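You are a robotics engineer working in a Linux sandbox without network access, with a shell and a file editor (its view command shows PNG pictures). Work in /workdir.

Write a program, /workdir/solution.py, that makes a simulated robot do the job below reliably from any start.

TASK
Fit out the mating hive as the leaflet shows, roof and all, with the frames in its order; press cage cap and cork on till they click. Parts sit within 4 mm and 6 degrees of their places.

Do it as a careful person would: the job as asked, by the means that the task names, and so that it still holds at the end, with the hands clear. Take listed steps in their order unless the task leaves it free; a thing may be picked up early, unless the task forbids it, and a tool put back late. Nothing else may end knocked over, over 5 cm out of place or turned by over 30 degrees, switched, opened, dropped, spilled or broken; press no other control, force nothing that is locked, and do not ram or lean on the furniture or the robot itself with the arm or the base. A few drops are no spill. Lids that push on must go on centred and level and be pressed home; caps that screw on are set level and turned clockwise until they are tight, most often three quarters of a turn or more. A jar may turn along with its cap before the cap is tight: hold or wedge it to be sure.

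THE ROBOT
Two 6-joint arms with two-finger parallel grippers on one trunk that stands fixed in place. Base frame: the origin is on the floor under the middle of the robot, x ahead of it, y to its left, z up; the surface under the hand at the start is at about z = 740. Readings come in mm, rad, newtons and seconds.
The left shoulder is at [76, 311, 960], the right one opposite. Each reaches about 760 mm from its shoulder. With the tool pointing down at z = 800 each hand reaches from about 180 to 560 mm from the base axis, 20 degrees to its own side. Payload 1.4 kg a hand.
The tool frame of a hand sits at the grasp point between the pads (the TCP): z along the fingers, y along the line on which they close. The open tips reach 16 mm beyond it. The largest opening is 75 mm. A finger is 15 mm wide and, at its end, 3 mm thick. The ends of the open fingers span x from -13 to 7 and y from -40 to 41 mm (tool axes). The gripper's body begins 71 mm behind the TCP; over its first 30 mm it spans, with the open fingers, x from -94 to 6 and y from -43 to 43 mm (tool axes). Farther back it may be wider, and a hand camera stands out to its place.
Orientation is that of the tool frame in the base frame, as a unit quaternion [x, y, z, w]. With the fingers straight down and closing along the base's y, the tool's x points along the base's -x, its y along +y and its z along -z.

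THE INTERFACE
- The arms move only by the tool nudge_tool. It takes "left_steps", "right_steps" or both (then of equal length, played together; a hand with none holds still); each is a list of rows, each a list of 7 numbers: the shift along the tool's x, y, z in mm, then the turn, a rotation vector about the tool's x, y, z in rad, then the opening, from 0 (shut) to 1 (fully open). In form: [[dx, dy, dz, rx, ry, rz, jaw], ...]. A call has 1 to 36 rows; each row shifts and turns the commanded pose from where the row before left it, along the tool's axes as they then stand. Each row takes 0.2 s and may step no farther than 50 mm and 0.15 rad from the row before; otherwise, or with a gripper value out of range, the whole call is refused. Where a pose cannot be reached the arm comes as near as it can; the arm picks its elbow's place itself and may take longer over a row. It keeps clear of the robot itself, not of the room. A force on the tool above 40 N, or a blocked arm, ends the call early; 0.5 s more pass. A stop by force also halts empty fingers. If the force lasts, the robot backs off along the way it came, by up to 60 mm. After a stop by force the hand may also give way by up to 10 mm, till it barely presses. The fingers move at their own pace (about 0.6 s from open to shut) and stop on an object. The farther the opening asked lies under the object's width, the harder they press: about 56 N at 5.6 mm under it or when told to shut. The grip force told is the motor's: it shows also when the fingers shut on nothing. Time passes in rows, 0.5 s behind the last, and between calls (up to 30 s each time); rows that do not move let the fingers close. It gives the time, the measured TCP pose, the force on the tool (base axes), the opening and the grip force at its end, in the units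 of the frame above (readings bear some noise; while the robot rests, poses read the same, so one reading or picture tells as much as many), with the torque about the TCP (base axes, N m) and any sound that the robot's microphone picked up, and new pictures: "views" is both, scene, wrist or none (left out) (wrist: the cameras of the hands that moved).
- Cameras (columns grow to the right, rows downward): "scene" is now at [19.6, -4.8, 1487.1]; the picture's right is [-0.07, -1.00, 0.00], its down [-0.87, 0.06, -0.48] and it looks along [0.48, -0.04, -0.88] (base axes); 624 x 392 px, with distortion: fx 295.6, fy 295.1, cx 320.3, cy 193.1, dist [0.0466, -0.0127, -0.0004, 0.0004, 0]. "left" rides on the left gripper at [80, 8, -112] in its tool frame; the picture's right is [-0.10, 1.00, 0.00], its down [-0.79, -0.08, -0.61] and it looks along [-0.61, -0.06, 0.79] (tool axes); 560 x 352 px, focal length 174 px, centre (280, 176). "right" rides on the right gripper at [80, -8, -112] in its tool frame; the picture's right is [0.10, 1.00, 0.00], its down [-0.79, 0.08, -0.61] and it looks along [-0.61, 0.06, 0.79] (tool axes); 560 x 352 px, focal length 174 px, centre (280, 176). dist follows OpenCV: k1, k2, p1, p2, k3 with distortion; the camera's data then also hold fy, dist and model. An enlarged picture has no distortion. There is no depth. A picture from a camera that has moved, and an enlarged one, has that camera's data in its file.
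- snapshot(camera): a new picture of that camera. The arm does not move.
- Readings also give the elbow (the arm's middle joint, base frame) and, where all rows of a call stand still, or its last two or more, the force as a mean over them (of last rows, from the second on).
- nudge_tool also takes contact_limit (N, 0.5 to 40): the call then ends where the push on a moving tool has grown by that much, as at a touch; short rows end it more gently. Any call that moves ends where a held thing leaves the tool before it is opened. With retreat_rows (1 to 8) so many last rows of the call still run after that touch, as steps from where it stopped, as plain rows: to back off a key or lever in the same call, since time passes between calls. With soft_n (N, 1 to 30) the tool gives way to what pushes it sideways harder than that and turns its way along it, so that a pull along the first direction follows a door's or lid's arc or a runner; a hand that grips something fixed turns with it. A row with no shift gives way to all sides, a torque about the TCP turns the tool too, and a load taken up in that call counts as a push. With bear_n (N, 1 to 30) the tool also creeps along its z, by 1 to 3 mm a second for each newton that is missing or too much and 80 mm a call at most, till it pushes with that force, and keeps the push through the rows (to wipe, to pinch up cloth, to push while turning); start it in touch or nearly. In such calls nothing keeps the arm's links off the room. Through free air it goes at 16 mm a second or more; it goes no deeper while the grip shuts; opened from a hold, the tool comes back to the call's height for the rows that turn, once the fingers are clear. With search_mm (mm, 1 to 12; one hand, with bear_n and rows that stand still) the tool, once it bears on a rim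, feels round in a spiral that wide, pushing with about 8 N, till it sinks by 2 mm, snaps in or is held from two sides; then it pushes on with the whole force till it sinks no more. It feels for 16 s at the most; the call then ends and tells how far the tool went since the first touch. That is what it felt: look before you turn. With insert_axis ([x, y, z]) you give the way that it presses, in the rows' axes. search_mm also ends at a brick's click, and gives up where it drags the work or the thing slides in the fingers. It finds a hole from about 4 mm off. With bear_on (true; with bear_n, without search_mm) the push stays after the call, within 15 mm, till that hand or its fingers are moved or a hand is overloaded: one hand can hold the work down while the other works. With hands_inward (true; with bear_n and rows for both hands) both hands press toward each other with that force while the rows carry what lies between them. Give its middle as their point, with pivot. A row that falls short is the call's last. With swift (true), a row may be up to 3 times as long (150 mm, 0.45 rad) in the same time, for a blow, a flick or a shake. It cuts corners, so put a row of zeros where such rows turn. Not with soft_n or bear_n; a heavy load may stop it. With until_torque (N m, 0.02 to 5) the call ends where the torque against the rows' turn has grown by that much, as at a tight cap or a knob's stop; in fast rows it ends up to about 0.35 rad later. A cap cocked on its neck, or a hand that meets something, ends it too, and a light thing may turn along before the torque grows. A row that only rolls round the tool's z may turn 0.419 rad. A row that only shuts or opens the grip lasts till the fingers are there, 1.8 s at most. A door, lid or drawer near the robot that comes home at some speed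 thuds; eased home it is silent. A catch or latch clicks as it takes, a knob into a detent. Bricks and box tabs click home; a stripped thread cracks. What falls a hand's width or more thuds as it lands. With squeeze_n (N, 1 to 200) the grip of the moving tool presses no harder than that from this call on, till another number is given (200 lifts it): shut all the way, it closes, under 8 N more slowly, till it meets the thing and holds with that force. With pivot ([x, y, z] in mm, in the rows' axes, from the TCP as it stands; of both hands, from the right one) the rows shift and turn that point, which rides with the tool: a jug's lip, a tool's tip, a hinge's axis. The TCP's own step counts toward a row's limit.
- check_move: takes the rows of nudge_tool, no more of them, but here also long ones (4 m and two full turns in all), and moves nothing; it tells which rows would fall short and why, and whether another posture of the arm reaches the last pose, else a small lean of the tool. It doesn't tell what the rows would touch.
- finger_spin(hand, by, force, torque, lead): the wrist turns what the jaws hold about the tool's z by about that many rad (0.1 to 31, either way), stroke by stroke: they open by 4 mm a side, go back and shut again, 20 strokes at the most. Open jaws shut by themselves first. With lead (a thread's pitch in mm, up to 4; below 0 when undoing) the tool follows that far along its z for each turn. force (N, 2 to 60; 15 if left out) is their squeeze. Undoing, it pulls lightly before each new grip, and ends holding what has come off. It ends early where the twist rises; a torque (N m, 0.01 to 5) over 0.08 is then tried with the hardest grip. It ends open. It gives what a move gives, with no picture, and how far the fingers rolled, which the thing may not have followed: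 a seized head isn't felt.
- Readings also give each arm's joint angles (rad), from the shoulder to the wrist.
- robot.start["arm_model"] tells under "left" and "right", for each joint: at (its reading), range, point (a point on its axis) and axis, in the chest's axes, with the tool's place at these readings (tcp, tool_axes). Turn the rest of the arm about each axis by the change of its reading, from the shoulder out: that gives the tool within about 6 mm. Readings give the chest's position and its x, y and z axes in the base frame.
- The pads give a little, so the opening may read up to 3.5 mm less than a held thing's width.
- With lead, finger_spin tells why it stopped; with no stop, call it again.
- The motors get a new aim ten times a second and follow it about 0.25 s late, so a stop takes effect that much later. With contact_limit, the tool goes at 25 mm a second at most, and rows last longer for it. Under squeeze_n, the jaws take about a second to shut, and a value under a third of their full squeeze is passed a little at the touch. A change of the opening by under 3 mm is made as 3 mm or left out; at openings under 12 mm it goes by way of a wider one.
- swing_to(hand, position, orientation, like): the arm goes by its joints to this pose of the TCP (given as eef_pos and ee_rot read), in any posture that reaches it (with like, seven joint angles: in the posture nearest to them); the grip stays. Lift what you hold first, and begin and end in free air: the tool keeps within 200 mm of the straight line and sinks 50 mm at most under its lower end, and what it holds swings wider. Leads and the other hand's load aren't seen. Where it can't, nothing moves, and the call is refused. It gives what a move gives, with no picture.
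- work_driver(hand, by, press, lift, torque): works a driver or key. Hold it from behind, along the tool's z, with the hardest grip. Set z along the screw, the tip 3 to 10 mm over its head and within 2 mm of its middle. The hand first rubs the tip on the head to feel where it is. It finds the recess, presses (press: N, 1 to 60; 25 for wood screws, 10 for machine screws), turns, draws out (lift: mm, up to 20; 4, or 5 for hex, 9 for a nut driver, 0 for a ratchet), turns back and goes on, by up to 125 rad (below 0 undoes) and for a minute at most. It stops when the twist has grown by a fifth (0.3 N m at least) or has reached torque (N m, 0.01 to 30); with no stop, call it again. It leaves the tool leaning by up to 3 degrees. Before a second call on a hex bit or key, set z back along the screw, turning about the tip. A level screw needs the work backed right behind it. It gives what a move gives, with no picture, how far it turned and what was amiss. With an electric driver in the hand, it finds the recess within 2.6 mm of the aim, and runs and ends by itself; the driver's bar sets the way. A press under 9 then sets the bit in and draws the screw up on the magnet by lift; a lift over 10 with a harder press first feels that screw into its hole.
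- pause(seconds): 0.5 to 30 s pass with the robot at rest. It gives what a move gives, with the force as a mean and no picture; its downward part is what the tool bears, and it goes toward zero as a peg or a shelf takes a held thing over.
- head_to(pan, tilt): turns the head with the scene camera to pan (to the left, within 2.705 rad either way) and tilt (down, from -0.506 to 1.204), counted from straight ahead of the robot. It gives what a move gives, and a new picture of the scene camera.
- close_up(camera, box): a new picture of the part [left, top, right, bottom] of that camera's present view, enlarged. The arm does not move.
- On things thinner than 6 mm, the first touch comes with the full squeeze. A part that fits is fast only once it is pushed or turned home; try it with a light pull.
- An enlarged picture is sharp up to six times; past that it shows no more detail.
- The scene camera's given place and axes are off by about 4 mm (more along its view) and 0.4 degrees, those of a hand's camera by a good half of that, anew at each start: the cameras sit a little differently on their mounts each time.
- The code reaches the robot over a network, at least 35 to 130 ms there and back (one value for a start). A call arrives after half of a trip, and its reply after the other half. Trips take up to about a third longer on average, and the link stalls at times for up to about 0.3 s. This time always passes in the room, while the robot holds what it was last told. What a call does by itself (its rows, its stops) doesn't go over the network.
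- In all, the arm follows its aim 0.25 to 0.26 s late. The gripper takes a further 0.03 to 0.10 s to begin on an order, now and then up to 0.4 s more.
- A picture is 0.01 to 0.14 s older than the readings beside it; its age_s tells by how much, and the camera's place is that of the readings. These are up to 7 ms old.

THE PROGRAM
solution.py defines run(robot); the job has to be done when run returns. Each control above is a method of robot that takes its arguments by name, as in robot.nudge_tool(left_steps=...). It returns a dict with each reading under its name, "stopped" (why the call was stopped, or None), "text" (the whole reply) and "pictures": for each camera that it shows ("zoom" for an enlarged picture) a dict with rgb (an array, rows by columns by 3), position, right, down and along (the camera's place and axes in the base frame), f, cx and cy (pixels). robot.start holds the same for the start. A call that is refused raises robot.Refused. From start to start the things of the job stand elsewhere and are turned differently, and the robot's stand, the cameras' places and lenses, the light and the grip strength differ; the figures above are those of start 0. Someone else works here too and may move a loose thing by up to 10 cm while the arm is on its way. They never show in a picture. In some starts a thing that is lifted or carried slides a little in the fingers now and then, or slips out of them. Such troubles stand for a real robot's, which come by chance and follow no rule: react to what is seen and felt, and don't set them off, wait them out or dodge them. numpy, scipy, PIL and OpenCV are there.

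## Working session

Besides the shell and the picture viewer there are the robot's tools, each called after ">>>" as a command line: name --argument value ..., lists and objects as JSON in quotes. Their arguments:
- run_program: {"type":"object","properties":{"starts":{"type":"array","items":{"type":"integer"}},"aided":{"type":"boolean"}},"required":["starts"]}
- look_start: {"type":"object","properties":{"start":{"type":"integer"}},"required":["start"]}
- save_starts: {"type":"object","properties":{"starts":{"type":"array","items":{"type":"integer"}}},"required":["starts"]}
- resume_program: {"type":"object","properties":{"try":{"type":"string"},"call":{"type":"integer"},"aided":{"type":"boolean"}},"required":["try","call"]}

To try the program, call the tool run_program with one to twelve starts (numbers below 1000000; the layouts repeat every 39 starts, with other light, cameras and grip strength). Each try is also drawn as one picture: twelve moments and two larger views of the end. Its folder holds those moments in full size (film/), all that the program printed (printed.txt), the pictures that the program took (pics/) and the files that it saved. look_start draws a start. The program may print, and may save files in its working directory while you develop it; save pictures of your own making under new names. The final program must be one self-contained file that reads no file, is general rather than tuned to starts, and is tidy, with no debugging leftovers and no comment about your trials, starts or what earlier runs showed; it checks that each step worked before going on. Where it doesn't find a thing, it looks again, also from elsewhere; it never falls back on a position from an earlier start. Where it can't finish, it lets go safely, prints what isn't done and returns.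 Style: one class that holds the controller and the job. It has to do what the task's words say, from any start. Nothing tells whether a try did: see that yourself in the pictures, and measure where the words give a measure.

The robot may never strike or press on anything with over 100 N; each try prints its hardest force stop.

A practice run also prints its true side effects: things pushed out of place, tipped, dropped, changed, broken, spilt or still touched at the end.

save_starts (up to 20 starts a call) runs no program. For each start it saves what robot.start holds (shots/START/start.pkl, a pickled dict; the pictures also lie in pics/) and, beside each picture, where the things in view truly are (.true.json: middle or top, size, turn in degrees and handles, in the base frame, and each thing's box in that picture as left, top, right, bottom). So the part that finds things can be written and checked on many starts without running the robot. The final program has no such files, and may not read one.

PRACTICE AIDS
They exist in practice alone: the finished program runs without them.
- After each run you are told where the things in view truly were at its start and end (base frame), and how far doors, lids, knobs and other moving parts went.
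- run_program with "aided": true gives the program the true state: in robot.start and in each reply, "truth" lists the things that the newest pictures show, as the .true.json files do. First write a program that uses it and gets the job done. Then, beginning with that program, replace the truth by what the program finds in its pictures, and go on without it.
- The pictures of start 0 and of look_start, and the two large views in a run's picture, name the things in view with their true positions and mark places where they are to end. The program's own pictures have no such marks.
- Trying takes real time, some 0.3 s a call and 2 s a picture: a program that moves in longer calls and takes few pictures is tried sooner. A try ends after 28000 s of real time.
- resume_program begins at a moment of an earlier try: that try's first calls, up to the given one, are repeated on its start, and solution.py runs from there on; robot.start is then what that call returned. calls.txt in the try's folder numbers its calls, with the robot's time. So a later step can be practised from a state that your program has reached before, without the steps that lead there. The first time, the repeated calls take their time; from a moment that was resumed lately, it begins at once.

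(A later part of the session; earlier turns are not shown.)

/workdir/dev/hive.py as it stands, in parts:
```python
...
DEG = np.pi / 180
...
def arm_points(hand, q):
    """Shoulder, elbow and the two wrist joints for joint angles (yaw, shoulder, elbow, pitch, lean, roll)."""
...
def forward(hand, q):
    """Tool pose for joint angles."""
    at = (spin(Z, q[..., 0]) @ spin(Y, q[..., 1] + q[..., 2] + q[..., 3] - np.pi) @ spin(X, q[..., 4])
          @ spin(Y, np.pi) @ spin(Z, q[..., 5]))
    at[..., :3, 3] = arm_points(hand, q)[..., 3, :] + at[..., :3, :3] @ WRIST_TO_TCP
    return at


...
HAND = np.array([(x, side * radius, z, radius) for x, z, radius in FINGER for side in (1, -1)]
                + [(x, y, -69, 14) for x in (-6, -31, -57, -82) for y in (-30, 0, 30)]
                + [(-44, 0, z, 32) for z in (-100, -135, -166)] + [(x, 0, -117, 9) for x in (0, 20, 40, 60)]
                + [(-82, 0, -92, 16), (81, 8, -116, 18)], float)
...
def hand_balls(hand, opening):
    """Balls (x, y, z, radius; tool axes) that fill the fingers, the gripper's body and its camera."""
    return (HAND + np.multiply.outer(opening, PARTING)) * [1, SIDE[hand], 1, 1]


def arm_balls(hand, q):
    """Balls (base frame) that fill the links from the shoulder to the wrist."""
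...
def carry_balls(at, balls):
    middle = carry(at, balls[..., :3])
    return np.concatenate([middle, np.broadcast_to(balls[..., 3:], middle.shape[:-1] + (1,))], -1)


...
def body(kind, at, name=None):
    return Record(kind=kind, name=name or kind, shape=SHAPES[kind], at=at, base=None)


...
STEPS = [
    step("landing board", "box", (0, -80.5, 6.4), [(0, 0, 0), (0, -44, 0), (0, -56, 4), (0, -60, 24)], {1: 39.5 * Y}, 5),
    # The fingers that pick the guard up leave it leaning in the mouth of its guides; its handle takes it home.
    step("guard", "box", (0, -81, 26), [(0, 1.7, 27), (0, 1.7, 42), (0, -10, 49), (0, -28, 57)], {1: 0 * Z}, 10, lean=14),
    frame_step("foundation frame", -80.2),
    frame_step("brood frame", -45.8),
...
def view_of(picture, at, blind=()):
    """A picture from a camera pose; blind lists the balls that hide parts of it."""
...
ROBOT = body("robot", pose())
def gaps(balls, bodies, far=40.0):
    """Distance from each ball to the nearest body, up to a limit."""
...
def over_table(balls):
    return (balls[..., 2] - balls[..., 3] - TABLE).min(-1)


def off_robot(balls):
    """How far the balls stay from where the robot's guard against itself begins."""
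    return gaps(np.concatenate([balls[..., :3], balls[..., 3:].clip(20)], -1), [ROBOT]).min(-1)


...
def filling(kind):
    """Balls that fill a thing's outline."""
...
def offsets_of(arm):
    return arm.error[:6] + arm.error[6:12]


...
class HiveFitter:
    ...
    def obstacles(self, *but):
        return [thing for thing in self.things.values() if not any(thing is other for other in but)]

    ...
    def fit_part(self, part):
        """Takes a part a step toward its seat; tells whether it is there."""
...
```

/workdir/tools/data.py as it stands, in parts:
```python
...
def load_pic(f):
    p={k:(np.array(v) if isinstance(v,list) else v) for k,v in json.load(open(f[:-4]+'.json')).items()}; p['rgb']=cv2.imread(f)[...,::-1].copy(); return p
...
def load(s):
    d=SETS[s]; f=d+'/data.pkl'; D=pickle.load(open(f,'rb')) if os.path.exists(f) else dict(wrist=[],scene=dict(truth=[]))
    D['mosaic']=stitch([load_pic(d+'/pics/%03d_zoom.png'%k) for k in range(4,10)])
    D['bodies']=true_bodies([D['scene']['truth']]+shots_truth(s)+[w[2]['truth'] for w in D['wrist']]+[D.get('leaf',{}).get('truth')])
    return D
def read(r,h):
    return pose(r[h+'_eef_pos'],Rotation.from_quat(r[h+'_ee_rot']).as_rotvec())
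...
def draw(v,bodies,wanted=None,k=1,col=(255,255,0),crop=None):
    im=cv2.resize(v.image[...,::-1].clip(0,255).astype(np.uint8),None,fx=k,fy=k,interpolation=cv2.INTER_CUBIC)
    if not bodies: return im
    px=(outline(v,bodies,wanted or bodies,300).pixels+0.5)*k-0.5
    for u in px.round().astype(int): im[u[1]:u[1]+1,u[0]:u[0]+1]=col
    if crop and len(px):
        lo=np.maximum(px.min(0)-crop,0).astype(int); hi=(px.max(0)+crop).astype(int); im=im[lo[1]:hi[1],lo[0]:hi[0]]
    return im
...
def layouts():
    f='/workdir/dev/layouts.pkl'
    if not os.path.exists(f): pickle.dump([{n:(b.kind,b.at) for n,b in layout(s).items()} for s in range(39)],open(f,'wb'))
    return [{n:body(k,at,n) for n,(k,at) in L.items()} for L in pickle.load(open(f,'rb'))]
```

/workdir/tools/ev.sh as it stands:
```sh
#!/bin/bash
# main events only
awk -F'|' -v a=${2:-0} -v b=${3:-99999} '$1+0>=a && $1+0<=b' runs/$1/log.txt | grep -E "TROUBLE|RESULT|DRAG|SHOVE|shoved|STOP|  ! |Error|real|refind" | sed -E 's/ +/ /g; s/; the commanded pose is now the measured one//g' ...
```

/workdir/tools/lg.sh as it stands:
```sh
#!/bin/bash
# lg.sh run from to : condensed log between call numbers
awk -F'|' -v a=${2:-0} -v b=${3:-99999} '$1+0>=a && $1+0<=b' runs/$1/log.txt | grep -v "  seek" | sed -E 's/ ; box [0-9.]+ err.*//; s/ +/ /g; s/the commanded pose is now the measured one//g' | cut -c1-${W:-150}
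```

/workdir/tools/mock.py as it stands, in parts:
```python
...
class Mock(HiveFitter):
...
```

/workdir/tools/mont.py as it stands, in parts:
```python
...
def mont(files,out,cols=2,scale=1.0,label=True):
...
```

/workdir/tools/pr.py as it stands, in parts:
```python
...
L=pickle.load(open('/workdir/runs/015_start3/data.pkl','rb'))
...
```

```bash
cd /workdir && tools/ev.sh 023_start0; tools/ev.sh 023_start14
```

```text
19|38 SHOVE landing board [-19 6 0 0 0 24]
30|73 refind landing board 0.59 [0 0 0 0 0 0] err[-1 4.1 0]
30|73 shoved [-29 8 0 0 0 9]
30|73 SHOVE landing board [-8 2 0 0 0 11]
37|91 refind landing board 0.35 [0 0 0 0 0 0] err[-2.2 4.6 0]
37|91 shoved [-15 2 0 0 0 6]
37|91 STOP landing board [350 -180 740]
75|145 TROUBLE the left arm finds no way
104|184 TROUBLE the left arm finds no way
137|226 TROUBLE the left arm finds no way
168|270 ! nudge_tool None ["left hand out of reach, approached as far as the arm can: row 14 (row 14: the arm would meet the robot
170|271 ! nudge_tool None ["left hand out of reach, approached as far as the arm can: row 1 (row 1: the arm would meet the robot's
184|287 ! nudge_tool None ["left hand out of reach, approached as far as the arm can: row 6 (row 6: the arm would meet the robot's
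187|294 ! nudge_tool None ["left hand out of reach, approached as far as the arm can: row 8 (row 8: the arm would meet the robot's
188|295 ! nudge_tool None ["left hand out of reach, approached as far as the arm can: row 1 (row 1: the arm would meet the robot's
190|296 ! nudge_tool None ["left hand out of reach, approached as far as the arm can: row 1 (row 1: the arm would meet the robot's
191|296 ! nudge_tool None ["left hand out of reach, approached as far as the arm can: row 1 (row 1: the arm would meet the robot's
193|299 ! nudge_tool None ["left hand out of reach, approached as far as the arm can: row 2 (row 2: the arm would meet the robot's
194|300 ! nudge_tool None ["left hand out of reach, approached as far as the arm can: row 1 (row 1: the arm would meet the robot's
200|327 ! nudge_tool None ["left hand out of reach, approached as far as the arm can: row 2 (row 2: the arm would meet the robot's
201|328 ! nudge_tool None ["left hand out of reach, approached as far as the arm can: row 1 (row 1: the arm would meet the robot's
202|328 ! nudge_tool None ["left hand out of reach, approached as far as the arm can: row 1 (row 1: the arm would meet the robot's
223|356 ! nudge_tool None ['left hand out of reach, approached as far as the arm can: row 14 (row 14: the arm is stretched; short 
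225|358 ! nudge_tool None ['left hand out of reach, approached as far as the arm can: row 1 (row 1: the arm is stretched; short by
228|378 ! nudge_tool None ["left hand out of reach, approached as far as the arm can: row 19 (row 19: the arm would meet the robot
229|379 ! nudge_tool None ["left hand out of reach, approached as far as the arm can: row 1 (row 1: the arm would meet the robot's
230|380 ! nudge_tool None ["left hand out of reach, approached as far as the arm can: row 1 (row 1: the arm would meet the robot's
231|380 ! nudge_tool None ["left hand out of reach, approached as far as the arm can: row 1 (row 1: the arm would meet the robot's
232|381 ! nudge_tool None ["left hand out of reach, approached as far as the arm can: row 1 (row 1: the arm would meet the robot's
237|385 ! nudge_tool None ["left hand out of reach, approached as far as the arm can: row 1 (row 1: the arm would meet the robot's
252|398 ! nudge_tool None ["left hand out of reach, approached as far as the arm can: row 1 (row 1: the arm would meet the robot's
377|527 TROUBLE the landing board doesn't go in
398|554 refind box 0.55 [28 -57 0 0 0 5] err[-0.3 2.4 0.5]
398|554 refind feeder 0.66 [-26 32 0 0 0 -19] err[-1.7 2.8 0]
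398|554 refind cork 0.72 [-4 -3 0 0 0 -4] err[-2.3 2.4 0]
398|554 refind landing board 0.58 [5 3 0 0 0 2] err[-1.3 1.9 0]
434|602 RESULT landing board True [0 -3 0] [0 0 -0.3]
434|602 SHOVE guard [48 -21 0 0 0 58]
436|610 refind guard 0.39 [0 0 0 0 0 0] err[-1.3 5.1 1.3] tilt 60/60
441|624 refind guard 0.51 [-35 -19 0 0 0 -41] err[-3 6.6 1.3] tilt 60/60
441|624 shoved [17 -45 0 0 0 9]
441|624 SHOVE guard [2 75 0 0 0 61]
449|643 refind guard 0.42 [-20 6 0 0 0 -51] err[-0.9 7.1 1.3] tilt 60/60
449|643 shoved [-17 84 0 0 0 8]
449|643 SHOVE guard [38 -12 0 0 0 60]
457|665 shoved [32 -19 0 0 0 38]
457|665 STOP guard [525 -267 744]
482|705 STOP guard [457 135 744]
500|745 ! nudge_tool stopped in row 2 (right hand): the arm was blocked ['stopped in row 2 (right hand): the arm was blocked']
501|746 TROUBLE the right arm was stopped in row 2 (right hand): the arm was blocked
513|765 refind guard 0.30 [0 0 0 0 0 0] err[-4 3 1.3] tilt 60/60
521|771 refind box 0.54 [3 -1 0 0 0 0] err[-1.2 2.3 0.5]
521|771 refind guard 0.41 [2 0 0 0 0 -1] err[-1.4 2.7 1.3] tilt 60/60
521|771 refind cork 0.73 [4 -1 0 0 0 0] err[-2.4 2.3 0]
521|771 STOP guard [457 135 744]
523|779 refind guard 0.31 [0 0 0 0 0 0] err[-2.9 2.4 1.3] tilt 60/60
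537|804 ! nudge_tool stopped in row 2 (right hand): the arm was blocked ['stopped in row 2 (right hand): the arm was blocked']
538|804 TROUBLE the right arm was stopped in row 2 (right hand): the arm was blocked
551|826 refind guard 0.35 [0 0 0 0 0 0] err[-2.6 2.2 1.3] tilt 60/60
561|838 refind guard 0.34 [0 0 0 0 0 0] err[-2.3 1.8 1.3] tilt 60/60
563|841 ! nudge_tool None ['the right forearm leant on something, up to 5 N']
565|842 ! nudge_tool None ['the right forearm leant on something, up to 4 N']
566|843 ! nudge_tool None ['the right forearm leant on something, up to 5 N']
567|844 ! nudge_tool None ['the right forearm leant on something, up to 5 N']
569|848 ! nudge_tool None ['the right forearm leant on something, up to 4 N']
570|849 ! nudge_tool None ['the right forearm leant on something, up to 6 N']
571|850 ! nudge_tool None ['the right forearm leant on something, up to 6 N']
572|852 ! nudge_tool None ['the right forearm leant on something, up to 5 N']
710|987 RESULT guard False [0 -1.3 29.6] [11.6 0.1 -0.2]
713|999 refind guard 0.05 [0 0 0 0 0 0] rel[2.7 -0.2 29.1] tilt 1/12 TRUE[0.4 -81 26.5] y0
717|1003 refind guard 0.02 [0 0 0 0 0 0] rel[2.8 0.3 29.1] tilt 1/12 TRUE[0.4 -81 26.5] y0
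724|1011 TROUBLE the guard isn't between the fingers
736|1022 refind box 0.53 [3 -1 0 0 0 0] err[-0.6 2.3 0.5]
736|1022 refind guard 0.04 [0 0 0 0 0 0] rel[1.4 -2 29.1] tilt 1/12 TRUE[0.4 -81 26.5] y0
755|1074 TROUBLE no hand can bring the guard to its place
767|1087 TROUBLE no hand can bring the guard to its place
774|1087 TROUBLE no hand can bring the guard to its place
781|1087 TROUBLE no hand can bring the guard to its place
788|1087 TROUBLE no hand can bring the guard to its place
788|1087 real 1554 cpu 101
19|41 STOP cork [270 -240 740]
40|81 DRAG box [40 40 0 0 0 -96]
56|123 STOP float [290 0 740]
77|164 STOP landing board [350 -260 740]
98|200 STOP landing board [270 -100 740]
160|293 RESULT landing board True [-0.1 -1.8 0] [0 0 0.8]
160|293 STOP guard [717 185 744]
179|330 STOP guard [677 5 744]
203|372 refind guard 0.30 [0 0 0 0 0 0] err[0.4 1 1.3] tilt 60/60
382|569 TROUBLE the guard doesn't go in
407|603 refind box 0.50 [2 0 0 0 0 0] err[1.1 -1.5 0.5]
407|603 refind cork 0.71 [-1 -4 0 0 0 4] err[-1.1 -0.8 0]
407|603 refind guard 0.54 [-6 -9 0 0 0 0] err[0.5 -1.4 1.3] tilt 60/60
407|603 refind feeder 0.59 [-7 1 0 0 0 -2] err[1.2 -0.2 0]
422|630 ! nudge_tool stopped in row 8 (left hand): the held thing left the tool ['stopped in row 8 (left hand): the held thing lef
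423|630 TROUBLE the left arm was stopped in row 8 (left hand): the held thing left the tool
435|642 refind guard 0.32 [-83 79 0 0 0 -135] err[1.8 -60.9 158.6] tilt 90/57
435|642 SHOVE guard [23 19 0 0 0 73]
437|651 refind guard 0.08 [0 0 0 0 0 0] err[1.8 -60.9 158.6] tilt 90/57
445|666 refind guard 0.13 [0 0 0 0 0 0] err[1.8 -60.9 158.6] tilt 90/57
445|666 shoved [0 0 0 0 0 0]
445|666 SHOVE guard [-12 -40 0 0 0 66]
447|671 refind guard 0.24 [0 0 0 0 0 0] err[-4.3 -62.1 158.6] tilt 90/57
455|688 refind guard 0.19 [0 0 0 0 0 0] err[-44.6 -52 158.6] tilt 90/57
455|688 shoved [-31 -19 0 0 0 62]
455|688 STOP guard [350 -291 744]
457|694 refind guard 0.21 [0 0 0 0 0 0] err[-41.9 -72 158.6] tilt 90/57
457|694 TROUBLE the guard isn't where it was
469|705 refind guard 0.37 [24 42 0 0 0 -70] err[1.8 -59.6 158.6] tilt 90/57
469|705 SHOVE guard [-51 -47 0 0 0 57]
471|714 refind guard 0.15 [0 0 0 0 0 0] err[-12.3 -56.3 158.6] tilt 90/57
478|729 refind guard 0.12 [0 0 0 0 0 0] err[-77.8 -74.9 158.6] tilt 90/57
478|729 shoved [-67 -41 0 0 0 56]
478|729 STOP guard [350 -291 744]
480|735 refind guard 0.18 [0 0 0 0 0 0] err[-63.7 -75.5 158.6] tilt 90/57
480|735 TROUBLE the guard isn't where it was
492|747 refind guard 0.32 [47 44 0 0 0 -69] err[1.8 -61 158.6] tilt 90/57
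492|747 SHOVE guard [-21 -60 0 0 0 77]
494|755 refind guard 0.05 [0 0 0 0 0 0] err[1.8 -61 158.6] tilt 90/57
502|772 refind guard 0.38 [32 -23 0 0 0 -77] err[13.2 -143.7 158.6] tilt 90/57
502|772 shoved [11 -83 0 0 0 0]
502|772 SHOVE guard [-12 38 0 0 0 -59]
505|786 refind guard 0.32 [0 0 0 0 0 0] err[15.4 -146.3 158.6] tilt 90/57
514|806 refind guard 0.32 [-30 -29 0 0 0 55] err[-28.3 -136.5 158.6] tilt 90/57
514|806 shoved [-41 7 0 0 0 0]
514|806 SHOVE guard [-6 62 0 0 0 -79]
516|811 refind guard 0.04 [0 0 0 0 0 0] err[-28.3 -136.5 158.6] tilt 90/57
524|826 refind guard 0.11 [0 0 0 0 0 0] err[-38.8 -124.9 158.6] tilt 90/57
524|826 shoved [-3 31 0 0 0 -40]
524|826 SHOVE guard [-8 49 0 0 0 -49]
526|833 refind guard 0.36 [4 -4 0 0 0 45] err[-27.4 -97.9 158.6] tilt 90/57
526|833 TROUBLE the guard isn't where it was
538|844 refind guard 0.35 [29 38 0 0 0 0] err[1.9 -59.6 158.6] tilt 90/57
538|844 refind feeder 0.60 [-2 1 0 0 0 0] err[1.2 -0.2 0]
538|844 SHOVE guard [-11 -54 0 0 0 79]
540|853 refind guard 0.03 [0 0 0 0 0 0] err[1.9 -59.6 158.6] tilt 90/57
546|868 refind guard 0.31 [45 101 0 0 0 139] err[-1.2 -48.7 158.6] tilt 90/57
546|868 shoved [50 31 0 0 0 -136]
549|881 refind guard 0.02 [0 0 0 0 0 0] err[-1.2 -48.7 158.6] tilt 90/57
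552|884 refind guard 0.02 [0 0 0 0 0 0] err[-1.2 -48.7 158.6] tilt 90/57
556|891 TROUBLE the guard isn't between the fingers
568|902 refind guard 0.34 [-55 -111 0 0 0 136] err[-3.6 -139.5 158.6] tilt 90/57
568|902 SHOVE guard [-3 62 0 0 0 -81]
570|911 refind guard 0.09 [0 0 0 0 0 0] err[-3.6 -139.5 158.6] tilt 90/57
575|922 refind guard 0.21 [0 0 0 0 0 0] err[-10 -142 158.6] tilt 90/57
575|922 shoved [-6 -4 0 0 0 2]
575|922 SHOVE guard [19 -32 0 0 0 -63]
577|930 refind guard 0.04 [0 0 0 0 0 0] err[-10 -142 158.6] tilt 90/57
585|945 refind guard 0.04 [0 0 0 0 0 0] err[-4.8 -174.1 158.6] tilt 90/57
585|945 shoved [10 -16 0 0 0 -31]
585|945 SHOVE guard [-8 69 0 0 0 -65]
587|952 refind guard 0.05 [0 0 0 0 0 0] err[-4.8 -174.1 158.6] tilt 90/57
595|967 refind guard 0.26 [0 0 0 0 0 0] err[-12.6 -172.4 158.6] tilt 90/57
595|967 shoved [-9 -1 0 0 0 6]
595|967 SHOVE guard [5 55 0 0 0 -72]
597|971 refind guard 0.07 [0 0 0 0 0 0] err[-12.6 -172.4 158.6] tilt 90/57
604|986 refind guard 0.11 [0 0 0 0 0 0] err[-23.3 -159 158.6] tilt 90/57
604|986 shoved [2 27 0 0 0 -36]
604|986 SHOVE guard [22 27 0 0 0 -50]
606|990 refind guard 0.03 [0 0 0 0 0 0] err[-23.3 -159 158.6] tilt 90/57
613|1002 refind guard 0.05 [0 0 0 0 0 0] err[-26.9 -133.2 158.6] tilt 90/57
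613|1002 shoved [22 27 0 0 0 -50]
615|1007 refind guard 0.21 [0 0 0 0 0 0] err[-44.7 -121.6 158.6] tilt 90/57
617|1009 refind guard 0.33 [-69 -70 0 0 0 -163] err[-100.8 -132.4 158.6] tilt 90/57
617|1009 TROUBLE the guard isn't where it was
622|1022 real 1334 cpu 105
```

```bash
cd /workdir && grep "out of reach" runs/023_start0/log.txt | sed -E 's/.*as far as the arm can: //' | cut -c1-260 | sed -n '1p;3p;10p;12p'; W=170 tools/lg.sh 023_start0 37 76 | grep -v settle;  W=170 tools/lg.sh 023_start0 145 260 | grep -v "settle" | cut -c1-150 | grep -v "row 1 "
```

```text
row 14 (row 14: the arm would meet the robot's body; short by 14.0 mm and 0.087 rad)"]
row 6 (row 6: the arm would meet the robot's body; short by 14.0 mm and 0.14 rad)"]
row 2 (row 2: the arm would meet the robot's body; short by 29.0 mm and 0.07 rad)"]
row 1 (row 1: the arm would meet the robot's body; short by 36.0 mm and 0.052 rad)"]
37|91 look l [-0.6 -0.3 -1.2 0.1 0.1 0.2] 0.65 landi 0.49 err[-2.2 4.6 0]
37|91 refind landing board 0.35 [0 0 0 0 0 0] err[-2.2 4.6 0]
37|91 shoved [-15 2 0 0 0 6]
37|91 STOP landing board [350 -180 740]
37|91 PINCH landing board left cost 7.4 open [29 40] tool [0 -33 32] z [0 -2 -10] at [571 258 753]
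39|96 look l [0.9 -0.2 1.1 0.2 -0.3 0.2] 0.60 landi 0.50 err[-2 4.8 0]
42|99 look l [0.6 1.1 -0.2 -0.2 -0.1 0.2] 0.51 landi 0.54 err[-1.2 4.2 0]
51|109 opening 13.0
54|119 look l [1.9 2.4 -0.3 0.4 -0.3 -0.2] grip[4.7 -0.5 -1.3 0 -0.8 -0.6] 0.58 landi 0.50 err[-2.4 1.8 0.1] tilt 1/1
59|125 feed True [0.6 0.9 2.4 0.1 0 0.1] [6 -9 6]
63|129 look l [-2.1 -0.9 -1.3 0.2 0 -0.2] 0.61 landi 0.57 err[-1.3 2 0]
63|129 PINCH landing board left cost 4.0 open [40 40] tool [0 -40 28] z [4 -6 -7] at [351 -178 753]
65|133 look l [-2.1 4.7 -4.3 0.4 0.4 0.1] 0.50 landi 0.66 err[-1 1.2 0]
68|136 look l [0.6 -0.5 0.7 -0.2 -0.3 0] 0.53 landi 0.58 err[-0.9 1 0]
74|144 opening 12.6
75|145 TROUBLE the left arm finds no way
147|238 look l [-1.7 -0.1 -0.3 0.1 0 -0.2] 0.52 landi 0.67 err[-1.5 1.1 0]
148|245 SURVEY
155|245 PINCH landing board left cost 3.9 open [40 40] tool [0 -40 28] z [4 -7 -7] at [361 -178 753]
157|253 look l [1.4 1.4 0.7 0.1 -0.1 0.1] 0.53 landi 0.65 err[-1.5 1.1 0]
160|256 look l [1 0.1 0.2 0.1 -0.3 0.1] 0.54 landi 0.60 err[-1 1.1 0]
166|264 opening 12.6
168|270 ! nudge_tool None ["left hand out of reach, approached as far as the arm can: row 14 (row 14: the arm would meet the robot's body; short by 14
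169|270 look l [2 -1.8 -0.7 0 -0.2 -0.3] grip[3.9 0.9 0.1 0.3 -0.4 -1.2] 0.57 landi 0.60 err[-3.8 1 1] tilt 6/7
177|280 look l [2.8 -2.7 3.4 -0.7 -0.3 0.1] grip[-6.3 3.8 3.5 7.9 -0.1 -2] 0.44 landi 0.46 rel[7.2 -3 5.8] tilt 15/6 TRUE[3.4 -128.4 10.5] y-12
183|285 look l [0 -1.5 0.3 -0.3 -0.1 0] grip[5.7 2.3 13.3 19.2 0.9 3.8] 0.44 landi 0.48 rel[4.8 -1.9 -3.2] tilt 10/16 TRUE[-8.2 -120.1 14.5] y-4
184|287 ! nudge_tool None ["left hand out of reach, approached as far as the arm can: row 6 (row 6: the arm would meet the robot's body; short by 14.0
187|294 ! nudge_tool None ["left hand out of reach, approached as far as the arm can: row 8 (row 8: the arm would meet the robot's body; short by 4.0 
189|295 look l [2.7 0 -0.5 -0.9 -0.3 0.7] grip[1.3 -2.1 -4.7 -7.6 -1.7 -0.9] 0.46 landi 0.55 rel[1.2 -1.1 -1] tilt 21/20 TRUE[-3.5 -135.1 41.5] y-24
193|299 ! nudge_tool None ["left hand out of reach, approached as far as the arm can: row 2 (row 2: the arm would meet the robot's body; short by 21.0
197|318 feed False [-56 -63.7 165.8 7.8 9.8 -24.8] [-1 8 -2]
200|327 ! nudge_tool None ["left hand out of reach, approached as far as the arm can: row 2 (row 2: the arm would meet the robot's body; short by 29.0
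204|330 look l [-1.2 0.6 -3.3 0.1 0.6 0] grip[-1.9 -5.3 -1.1 -3.7 0.4 2.5] 0.45 landi 0.67 err[-0.9 0.8 -5.8] tilt 19/15
210|335 look l [0.3 -1.5 1.3 -0.2 -0.2 -0.2] grip[-0.5 -1 -1 -1.2 0.1 0.3] 0.45 landi 0.68 err[0.5 -1.5 -2.7] tilt 19/16
216|340 look l [-0.1 -0.7 0 0.1 0 -0.3] grip[0 -0.3 0.1 -0.1 0.1 0] 0.47 landi 0.67 err[0.5 -1.8 -2.5] tilt 19/16
223|356 ! nudge_tool None ['left hand out of reach, approached as far as the arm can: row 14 (row 14: the arm is stretched; short by 3.0 mm and 0.0 ra
224|358 feed False [228.5 618.1 210.1 -1.2 7.3 35.8] [-3 -1 0]
228|378 ! nudge_tool None ["left hand out of reach, approached as far as the arm can: row 19 (row 19: the arm would meet the robot's body; short by 7.
234|382 look l [-0.6 1.2 -0.5 0.1 0 0.1] grip[-0.4 -2.7 -1.2 -2.2 0.6 -0.4] 0.51 landi 0.72 err[-1 0.1 -4.3] tilt 11/4
240|387 look l [0.3 -0.1 0.6 -0.1 -0.1 0.1] grip[0 0 0.1 0 0 0] 0.51 landi 0.72 err[-1 0.5 -4.5] tilt 11/4
246|392 look l [-0.3 0.3 -0.2 0.1 0 0] grip[0.1 0 0 0 -0.1 0] 0.50 landi 0.72 err[-0.1 0.6 -4.5] tilt 11/4
252|398 feed False [-82.9 169.1 56.4 -2.5 -0.9 7.5] [2 -4 -5]
259|411 look l [-1 2.1 -0.4 0.9 0.1 -0.1] grip[2.7 2.4 -7.1 -9.5 -0.4 -2.4] 0.49 landi 0.53 err[-7.1 5.2 -1.3] tilt 10/10
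```

View /workdir/runs/023_start0/film.png

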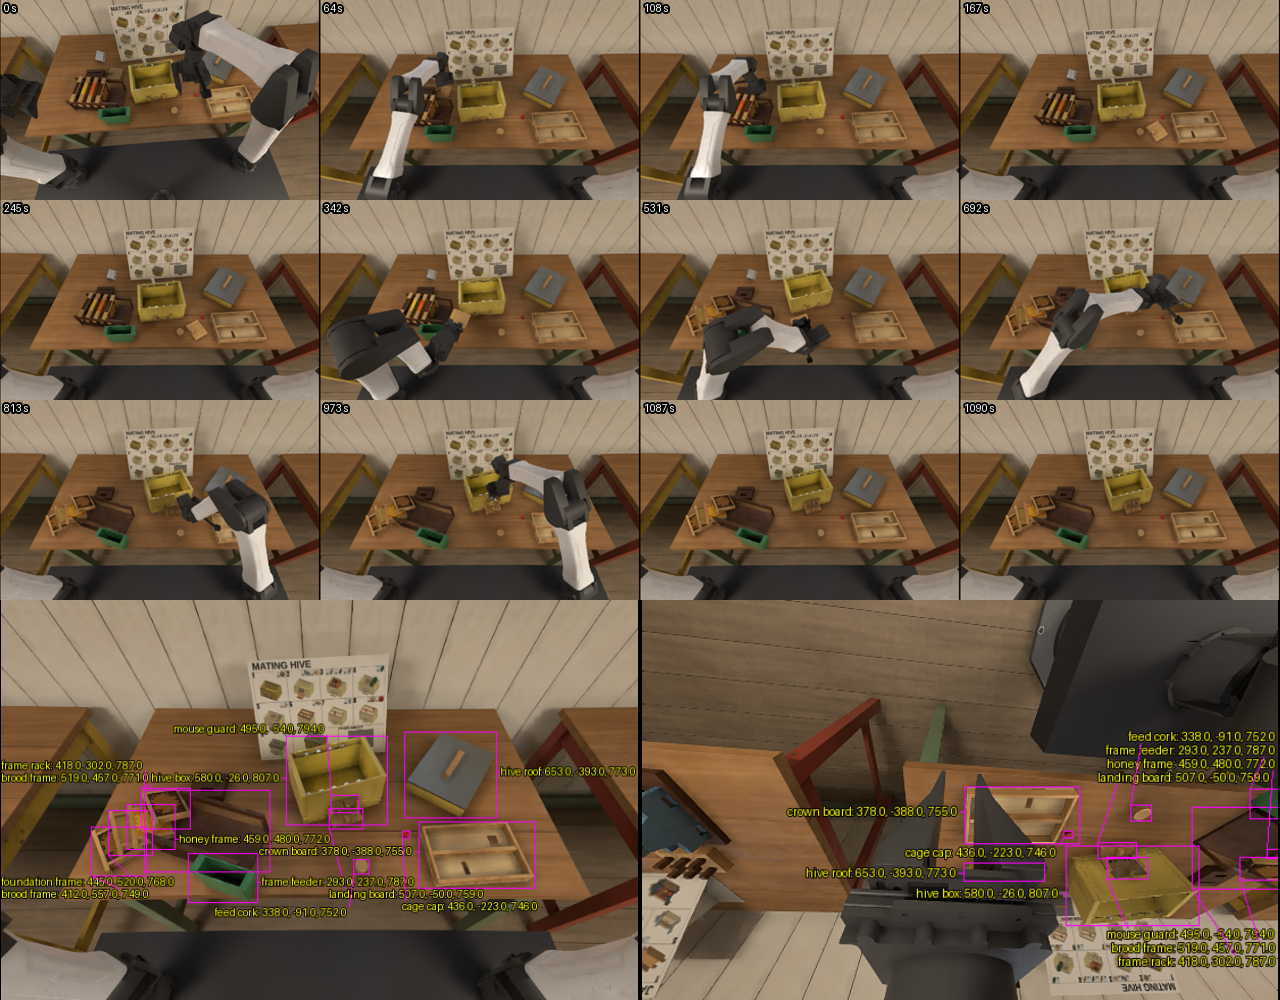

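```bash
cd /workdir && cat dev/exp_probe.py tools/pr.py tools/top.py; ls runs/023_start0 | tr '\n' ' ' | cut -c1-600; cat > tools/st.py <<'E'
from mock import *
from top import top
def restore(S,verbose=True):
    m=Mock(layouts()[0],verbose); m.things={n:Record(**{**vars(body(k,at,n)),'base':b}) for n,(k,at,b) in S['things'].items()}; m.ground,m.clicked,m.head=S['ground'],S['clicked'],S['head']
    for h,a in S['arms'].items(): vars(m.arms[h]).update({**a,'lens':m.arms[h].lens,'held':a['held'] and m.things[a['held']]})
    return m
def state(run,n): return pickle.load(open(f'/workdir/runs/{run}/state{n}.pkl','rb'))
def data(run): return pickle.load(open(f'/workdir/runs/{run}/data.pkl','rb'))
E
cat > /tmp/a.py <<'E'
from st import *
D=data('023_start0'); L={l[0]:l for l in D['log']}
for n in (168,170,184,187,200,228):
    aim,q=L[n][2]['left'][:2]; print(n,'aim',aim,'q',q,forward('left',aim)[:3,3],forward('left',q)[:3,3])
    for z in (aim,q):
        b=np.r_[carry_balls(forward('left',z),hand_balls('left',13)),arm_balls('left',z)]; g=gaps(np.c_[b[:,:3],b[:,3].clip(20)],[ROBOT]); k=np.argsort(g)[:2]; print('   ',k-len(HAND),g[k],b[k[0]],arm_points('left',z).round().tolist())
E
cd tools && python3 /tmp/a.py 2>&1 || PYTHONPATH=$PYTHONPATH:/workdir/tools python3 /tmp/a.py
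```

```text
import pickle
def run(robot):
    log=[]
    try: go(robot,log)
    finally: pickle.dump(log,open('data.pkl','wb'))
def go(robot,log):
    rng=np.random.default_rng(int(robot.start['left_eef_pos'][1]*10))
    robot.swing_to(hand='right',position=[130,-560,1000],orientation=[0,1,0,0])
    T0=pose([420,200,1000])@spin(Y,np.pi-0.4)
    robot.swing_to(hand='left',position=T0[:3,3].tolist(),orientation=Rotation.from_matrix(T0[:3,:3]).as_quat().tolist())
    def row(a,b):
        s=inverse(a)@b; return [*s[:3,3].tolist(),*turn_of(s).tolist(),1]
    n=0
    while n<120:
        p=np.array([430,rng.uniform(-150,620),rng.uniform(755,960)]); az=np.arctan2(p[1]-300,200)
        T=pose(p)@spin(Z,az+rng.uniform(-.6,.6))@spin(Y,np.pi-rng.uniform(-15,65)*DEG)@spin(Z,rng.uniform(-1.6,1.6))
        P=pose(np.outer(np.arange(34)*9,-X))@T; q,room=solve('left',P)
        if room[:18].min()<.1: continue
        k=np.argmax(room<.05) if room.min()<.05 else 34; P=P[:k]
        r=robot.check_move(left_steps=[row(T0,P[0])]+[row(a,b) for a,b in zip(P,P[1:])]); log.append((P,r['text'])); n+=1
        if n<4: print({k:v for k,v in r.items()})
from data import *
import re
from scipy.optimize import differential_evolution
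L=pickle.load(open('/workdir/runs/015_start3/data.pkl','rb'))
HB=hand_balls('left',75); ok=[];bad=[];why={}
for P,t in L:
    m=re.search(r'\(row (\d+): ([^;]*);',t); k=int(m[1])-1 if m else len(P); w=m[2] if m else 'none'; why[w]=why.get(w,0)+1
    B=np.concatenate([carry_balls(P,HB),arm_balls('left',solve('left',P)[0])[:,4:]],1)
    if k>0: ok.append(B[k-1])
    if m and 'body' in w and k>0: bad.append(B[k])
print(why); ok=np.array(ok);bad=np.array(bad)
def dist(B,p):
    x,z0,z1,y1,s=p
    dx=B[...,0]-(x-s*np.maximum(abs(B[...,1])-y1,0)); dz=np.maximum(B[...,2]-z1,z0-B[...,2])
    return (np.hypot(dx.clip(0),dz.clip(0))+np.minimum(np.maximum(dx,dz),0)-B[...,3])
def cost(p): return (np.minimum(dist(ok,p).min(1),0)**2).clip(0,900).sum()+(np.maximum(dist(bad,p).min(1),0)**2).clip(0,900).sum()
r=differential_evolution(cost,[(100,260),(600,890),(800,1000),(200,700),(0,3)],seed=0,maxiter=60); print(r.x,r.fun)
d=dist(bad,r.x); print(np.sort(d.min(1)).round(0)); print(np.sort(dist(ok,r.x).min(1)).round(0)[:60])
for i in np.argsort(-d.min(1))[:14]: print(d[i].min().round(),d[i].argmin(),len(HB),bad[i,d[i].argmin()])
d=dist(ok,r.x)
for i in np.argsort(d.min(1))[:8]: print('ok',d[i].min().round(),d[i].argmin(),ok[i,d[i].argmin()])
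from data import *
def top(things,extra=(),balls=(),k=.7,title=''):
    im=np.full((int(760*k),int(1400*k),3),235,np.uint8); P=lambda p:np.c_[(700-p[:,1])*k,(860-p[:,0])*k].round().astype(np.int32)
    col={'yellow':(60,190,210),'wood':(130,180,210),'ply':(150,190,215),'oak':(90,130,170),'dark':(50,60,80),'green':(60,140,40),'white':(255,255,255),'red':(30,30,220),'steel':(150,150,150),'zinc':(160,150,140),'paper':(250,250,250),'lemon':(0,240,240),'orange':(0,130,250),'brown':(30,60,100),'cork':(120,160,200),'comb':(30,80,120),'table':(200,200,255)}
    names=list(COLOURS); items=[(carry(t.at,p.corners),col[names[p.paint]]) for t in [*things,*extra] for p in t.shape.pieces]
    for c,co in sorted(items,key=lambda e:e[0][:,2].max()):
        h=cv2.convexHull(P(c)); cv2.fillConvexPoly(im,h,co); cv2.polylines(im,[h],True,(0,0,0),1)
    for b in np.reshape(balls,(-1,4)): cv2.circle(im,tuple(map(int,P(b[None])[0])),max(1,int(b[3]*k)),(255,0,0),1)
    for h in HANDS:
        for r in (520,690): cv2.circle(im,tuple(map(int,P(shoulder(h)[None])[0])),int(r*k),(180,180,180),1)
    cv2.putText(im,title,(5,15),0,.5,(0,0,0)); return im
calls.txt data.pkl film film.png leaf.png log.txt pics printed.txt solution.py state0.pkl state124.pkl state155.pkl state19.pkl state30.pkl state37.pkl state398.pkl state434.pkl state441.pkl state449.pkl state457.pkl state482.pkl state521.pkl state559.pkl state63.pkl state710.pkl state755.pkl state767.pkl state774.pkl state781.pkl state788.pkl state95.pkl 
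Traceback (most recent call last):
  File "/tmp/a.py", line 1, in <module>
    from st import *
ModuleNotFoundError: No module named 'st'
168 aim [-1.09  0.53  2.09  0.1   0.76 -1.17] q [-1.07  0.51  1.99  0.04  0.49 -0.82] [320.73 -19.03 795.85] [322.27 -73.12 820.75]
    [ 0 -5] [-13.62   7.95] [  87.53  246.72 1028.38   42.  ] [[69.0, 282.0, 960.0], [130.0, 164.0, 1188.0], [210.0, 9.0, 1006.0], [224.0, -18.0, 938.0]]
    [ 0 -3] [-12.72 -11.76] [  88.24  248.9  1029.28   42.  ] [[70.0, 282.0, 960.0], [132.0, 170.0, 1191.0], [226.0, -1.0, 1032.0], [247.0, -38.0, 971.0]]
170 aim [-1.08  0.58  2.17 -0.01  0.84 -1.25] q [-1.07  0.5   1.99  0.05  0.49 -0.83] [326.38   6.02 773.72] [321.41 -73.46 821.96]
    [ 0 -7] [-15.55   1.8 ] [  89.83  244.41 1026.45   42.  ] [[69.0, 282.0, 960.0], [137.0, 156.0, 1182.0], [208.0, 24.0, 978.0], [222.0, -1.0, 910.0]]
    [-3  0] [-13.13 -12.61] [200.28 -48.52 866.63   9.  ] [[70.0, 282.0, 960.0], [131.0, 171.0, 1191.0], [225.0, -1.0, 1033.0], [245.0, -38.0, 972.0]]
184 aim [-1.24  1.    2.04 -0.34  1.51 -2.05] q [-1.24  0.73  2.22 -0.86  1.06 -1.23] [342.46 -22.06 761.59] [328.95 -94.36 819.62]
    [0 8] [-38.57 -34.37] [  87.91  217.93 1002.73   42.  ] [[66.0, 281.0, 960.0], [138.0, 71.0, 1102.0], [165.0, -8.0, 864.0], [175.0, -38.0, 797.0]]
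    [-7  0] [-29.25 -22.98] [180.48 -45.51 890.75  32.  ] [[67.0, 281.0, 960.0], [124.0, 115.0, 1157.0], [159.0, 15.0, 928.0], [180.0, -45.0, 891.0]]
187 aim [-1.27  0.99  2.11 -0.26  1.52 -1.1 ] q [-1.22  0.69  2.35 -0.99  1.02 -0.23] [314.58  38.7  739.32] [327.63 -30.86 808.9 ]
    [0 8] [-38.04 -30.86] [  85.97  217.57 1003.13   42.  ] [[66.0, 281.0, 960.0], [133.0, 70.0, 1104.0], [153.0, 5.0, 861.0], [159.0, -16.0, 790.0]]
    [-7  9] [-29.37 -21.68] [177.18 -17.52 890.63  32.  ] [[67.0, 281.0, 960.0], [125.0, 123.0, 1163.0], [154.0, 44.0, 925.0], [177.0, -17.0, 891.0]]
200 aim [-1.73  1.76  1.67 -0.01  1.52 -2.05] q [-0.94  0.31  2.94 -1.3   0.66 -0.43] [182.8   27.86 535.76] [319.22  91.08 844.13]
    [3 2] [-69.14 -36.39] [ 15.88  24.46 909.14  48.  ] [[57.0, 280.0, 960.0], [16.0, 24.0, 909.0], [18.0, 39.0, 657.0], [22.0, 60.0, 586.0]]
    [8 7] [-12.96 -11.85] [138.97 190.96 961.25  42.  ] [[72.0, 284.0, 960.0], [119.0, 218.0, 1211.0], [139.0, 191.0, 961.0], [179.0, 135.0, 934.0]]
228 aim [-1.12  0.72  2.06 -0.14  1.16 -1.28] q [-0.87  0.07  2.77 -0.43  0.88 -0.92] [362.69 -11.4  787.36] [326.35 150.05 836.18]
    [0 9] [-22.44  -5.97] [  91.71  235.14 1019.56   42.  ] [[69.0, 282.0, 960.0], [145.0, 126.0, 1159.0], [208.0, -3.0, 951.0], [224.0, -35.0, 886.0]]
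    [ 0 -4] [-2.97 -0.21] [  76.32  280.77 1039.03   42.  ] [[73.0, 285.0, 960.0], [84.0, 271.0, 1223.0], [168.0, 172.0, 1007.0], [201.0, 134.0, 953.0]]
```

```bash
cd /workdir/tools && cat > a.py <<'E'
from st import *
run,n=sys.argv[1],int(sys.argv[2]); m=restore(state(run,n))
for a in m.arms.values(): a.q=a.q+offsets_of(a); print(a.hand,offsets_of(a)/DEG); a.error=a.error*0
fp=hive.find_path
def fp2(hand,start,end,cl,d):
    t=time.time(); r=fp(hand,start,end,cl,d)
    print('path',None if r is None else len(r),'%.1fs'%(time.time()-t),'ends',cl(np.array([start,end])),start,end,forward(hand,start)[:3,3],forward(hand,end)[:3,3]); a=m.arms[hand]
    own=hand_balls(hand,a.opening)
    if a.held: own=np.r_[own,carry_balls(a.grip,filling(a.held.kind))]
    B=[np.r_[carry_balls(forward(hand,q),own),arm_balls(hand,q)[3:]] for q in (start,end)]
    for b in B: print({o.name:round(float(gaps(b,[o]).min())) for o in m.obstacles(a.held) if gaps(b,[o]).min()<40},over_table(b),off_robot(b))
    cv2.imwrite('/workdir/view/top.png',top(m.things.values(),balls=B))
    return r
hive.find_path=fp2
m.fit_part(STEPS[int(sys.argv[3])])
E
python3 a.py 023_start0 63 0; ls ../runs/023_start5 | tr '\n' ' '
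```

```text
left [-0.3   1.93 -2.55  4.1   1.77  5.07]
right [ 0.1   1.79 -2.4   2.83 -0.19 -2.69]
path 3 0.1s ends [33.91 26.11] [-1.03  1.09  0.82  1.03 -0.02  0.03] [-1.02  0.56  2.08 -0.34 -0.02  0.02] [ 322.01 -137.47  813.19] [ 310.07 -108.44  804.5 ]
{'cork': 39, 'landing board': 34} 56.355561907021524 40.0
{'cork': 26} 49.95433572536899 39.75103
calls.txt data.pkl film film.png leaf.png log.txt pics printed.txt solution.py state0.pkl state118.pkl state137.pkl state170.pkl state19.pkl state199.pkl state231.pkl state263.pkl state294.pkl state325.pkl state356.pkl state37.pkl state58.pkl state71.pkl state82.pkl state91.pkl state98.pkl Traceback (most recent call last):
  File "/workdir/tools/a.py", line 15, in <module>
    m.fit_part(STEPS[int(sys.argv[3])])
    ~~~~~~~~~~^^^^^^^^^^^^^^^^^^^^^^^^^
  File "/workdir/dev/hive.py", line 2108, in fit_part
    arm = self.take(thing, moves[0])
  File "/workdir/dev/hive.py", line 1888, in take
    arm = self.pinch(thing, move)
  File "/workdir/tools/mock.py", line 33, in pinch
    def pinch(s,thing,move): s.width=move.width; s.target=thing; return super().pinch(thing,move)
                                                                        ~~~~~~~~~~~~~^^^^^^^^^^^^
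  File "/workdir/dev/hive.py", line 1868, in pinch
    self.travel(arm, thing.at @ move.tool @ BACKING[-1], move.openings[0])
    ~~~~~~~~~~~^^^^^^^^^^^^^^^^^^^^^^^^^^^^^^^^^^^^^^^^^^^^^^^^^^^^^^^^^^^
  File "/workdir/dev/hive.py", line 1630, in travel
    path = find_path(arm.hand, arm.q + offsets_of(arm), end, clearance, self.dice) if room > -0.02 else None
           ~~~~~~~~~^^^^^^^^^^^^^^^^^^^^^^^^^^^^^^^^^^^^^^^^^^^^^^^^^^^^^^^^^^^^^^
  File "/workdir/tools/a.py", line 12, in fp2
    cv2.imwrite('/workdir/view/top.png',top(m.things.values(),balls=B))
                                        ~~~^^^^^^^^^^^^^^^^^^^^^^^^^^^
  File "/workdir/tools/top.py", line 5, in top
    names=list(COLOURS); items=[(carry(t.at,p.corners),col[names[p.paint]]) for t in [*things,*extra] for p in t.shape.pieces]
                                                       ~~~^^^^^^^^^^^^^^^^
KeyError: 'black'
```

```bash
cd /workdir/tools && sed -i "s/'table':(200,200,255)}/'table':(200,200,255),'black':(0,0,0)}/" top.py && python3 a.py 023_start0 63 0 2>&1 | tail -12; python3 a.py 023_start5 137 0 2>&1 | tail -12
```

```text
left [-0.3   1.93 -2.55  4.1   1.77  5.07]
right [ 0.1   1.79 -2.4   2.83 -0.19 -2.69]
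path 3 0.0s ends [33.91 26.11] [-1.03  1.09  0.82  1.03 -0.02  0.03] [-1.02  0.56  2.08 -0.34 -0.02  0.02] [ 322.01 -137.47  813.19] [ 310.07 -108.44  804.5 ]
{'cork': 39, 'landing board': 34} 56.355561907021524 40.0
{'cork': 26} 49.95433572536899 39.75103
path 4 1.4s ends [26.1   9.97] [-1.02  0.69  1.88 -0.26 -0.02  0.02] [-1.08  0.53  2.06  0.17  0.77 -1.05] [ 330.7  -143.72  797.7 ] [321.69  -6.79 798.1 ]
{'crown board': 37, 'cap': 37, 'cork': 26} 26.66224912833377 40.0
{'box': 10, 'cork': 19} 27.06224912802554 8.11532
   lan:l4
{'rack': 16, 'parts block': 26, 'guard': 17} 26.66224912830637 40.0
{'box': 10} 27.062249128045323 8.9610195
Traceback (most recent call last):
  File "/workdir/tools/a.py", line 15, in <module>
    m.fit_part(STEPS[int(sys.argv[3])])
    ~~~~~~~~~~^^^^^^^^^^^^^^^^^^^^^^^^^
  File "/workdir/dev/hive.py", line 2110, in fit_part
    self.travel(arm, base.at @ way[-1] @ inverse(arm.grip))
    ~~~~~~~~~~~^^^^^^^^^^^^^^^^^^^^^^^^^^^^^^^^^^^^^^^^^^^^
  File "/workdir/dev/hive.py", line 1632, in travel
    raise RuntimeError(f"the {arm.hand} arm finds no way")
RuntimeError: the left arm finds no way
```

```bash
cd /workdir && ls runs/023_start19/pics | grep png | sed -n '40,50p' | tr '\n' ' '; sed -n '200,204p' runs/023_start19/calls.txt | cut -c1-150; cat tools/mont.py; cat > tools/lk.py <<'E'
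"lk.py k run:n,n ... : recorded looks with the fitted outlines (k = enlargement; negative = no outlines)"
from st import *
def pic_of(run,n,offset=0):
    c=sorted(glob.glob(f'/workdir/runs/{run}/pics/%03d_*.png'%n)); return load_pic(c[0])
def looks(run):
    out={}
    for L in data(run)['looks']: out[L['n']]=L
    return out
def views_of(run,L):
    V=L['views']
    for k,v in enumerate(V):
        p=pic_of(run,L['n']-len(V)+1+k); v.image=view_of(p,v.at).image; v.raw=p['rgb']
    return V
def things_of(S): return {n:Record(**{**vars(body(k,at,n)),'base':b}) for n,(k,at,b) in S['things'].items()}
if __name__=='__main__':
    ims=[]; k=float(sys.argv[1])
    for a in sys.argv[2:]:
        run,ns=a.split(':'); LL=looks(run)
        for n in ns.split(','):
            L=LL[int(n)]
            for v in views_of(run,L): v.image=v.raw.astype(np.float32); ims.append(draw(v,list(things_of(L['post']).values()) if k>0 else [],k=abs(k)))
    mont(ims,'/tmp/m.png',2)
E
cd tools; python3 lk.py -1.3 023_start19:202,233,366,372
```

```text
162_zoom.png 164_left.png 166_zoom.png 174_left.png 182_left.png 185_left.png 187_zoom.png 197_left.png 205_zoom.png 211_zoom.png 218_zoom.png 200 312.9 s nudge_tool
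201 313.9 s nudge_tool
202 314.0 s close_up
203 315.5 s nudge_tool
204 317.0 s nudge_tool
import sys,cv2,numpy as np
def mont(files,out,cols=2,scale=1.0,label=True):
    ims=[cv2.imread(f) if isinstance(f,str) else f for f in files]
    if scale!=1: ims=[cv2.resize(i,None,fx=scale,fy=scale,interpolation=cv2.INTER_CUBIC if scale>1 else cv2.INTER_AREA) for i in ims]
    h=max(i.shape[0] for i in ims);w=max(i.shape[1] for i in ims)
    rows=(len(ims)+cols-1)//cols
    M=np.zeros((rows*h,cols*w,3),np.uint8)
    for k,i in enumerate(ims):
        y,x=(k//cols)*h,(k%cols)*w
        M[y:y+i.shape[0],x:x+i.shape[1]]=i
        if label and isinstance(files[k],str):
            p=files[k].split('/')
            cv2.putText(M,(p[1].split('_')[-1] if len(p)>2 else '')+' '+p[-1][:-4],(x+3,y+12),0,0.42,(0,255,255),1)
    cv2.imwrite(out,M)
if __name__=='__main__':
    mont(sys.argv[4:],sys.argv[1],int(sys.argv[2]),float(sys.argv[3]))Traceback (most recent call last):
  File "/workdir/tools/lk.py", line 21, in <module>
    for v in views_of(run,L): v.image=v.raw.astype(np.float32); ims.append(draw(v,list(things_of(L['post']).values()) if k>0 else [],k=abs(k)))
             ~~~~~~~~^^^^^^^
  File "/workdir/tools/lk.py", line 12, in views_of
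    p=pic_of(run,L['n']-len(V)+1+k); v.image=view_of(p,v.at).image; v.raw=p['rgb']
  File "/workdir/tools/lk.py", line 4, in pic_of
    c=sorted(glob.glob(f'/workdir/runs/{run}/pics/%03d_*.png'%n)); return load_pic(c[0])
                                                                                   ~^^^
IndexError: list index out of range
```

```bash
cd /workdir/tools && python3 - <<'E'
s=open('lk.py').read()
s=s.replace('''def pic_of(run,n,offset=0):
    c=sorted(glob.glob(f'/workdir/runs/{run}/pics/%03d_*.png'%n)); return load_pic(c[0])''','''@cache
def pic_files(run):
    F=sorted((f for f in glob.glob(f'/workdir/runs/{run}/pics/*.png') if not os.path.basename(f).startswith('000')),key=lambda f:int(os.path.basename(f).split('_')[0]))
    N=[l[0] for l in data(run)['log'] if l[1] in('snapshot','close_up','head_to')]
    assert len(F)==len(N),(len(F),len(N)); return dict(zip(N,F))
def pic_of(run,n): return load_pic(pic_files(run)[n])''')
open('lk.py','w').write(s)
E
python3 lk.py -1.3 023_start19:202,233,366,372
```

```text
(no output)
```

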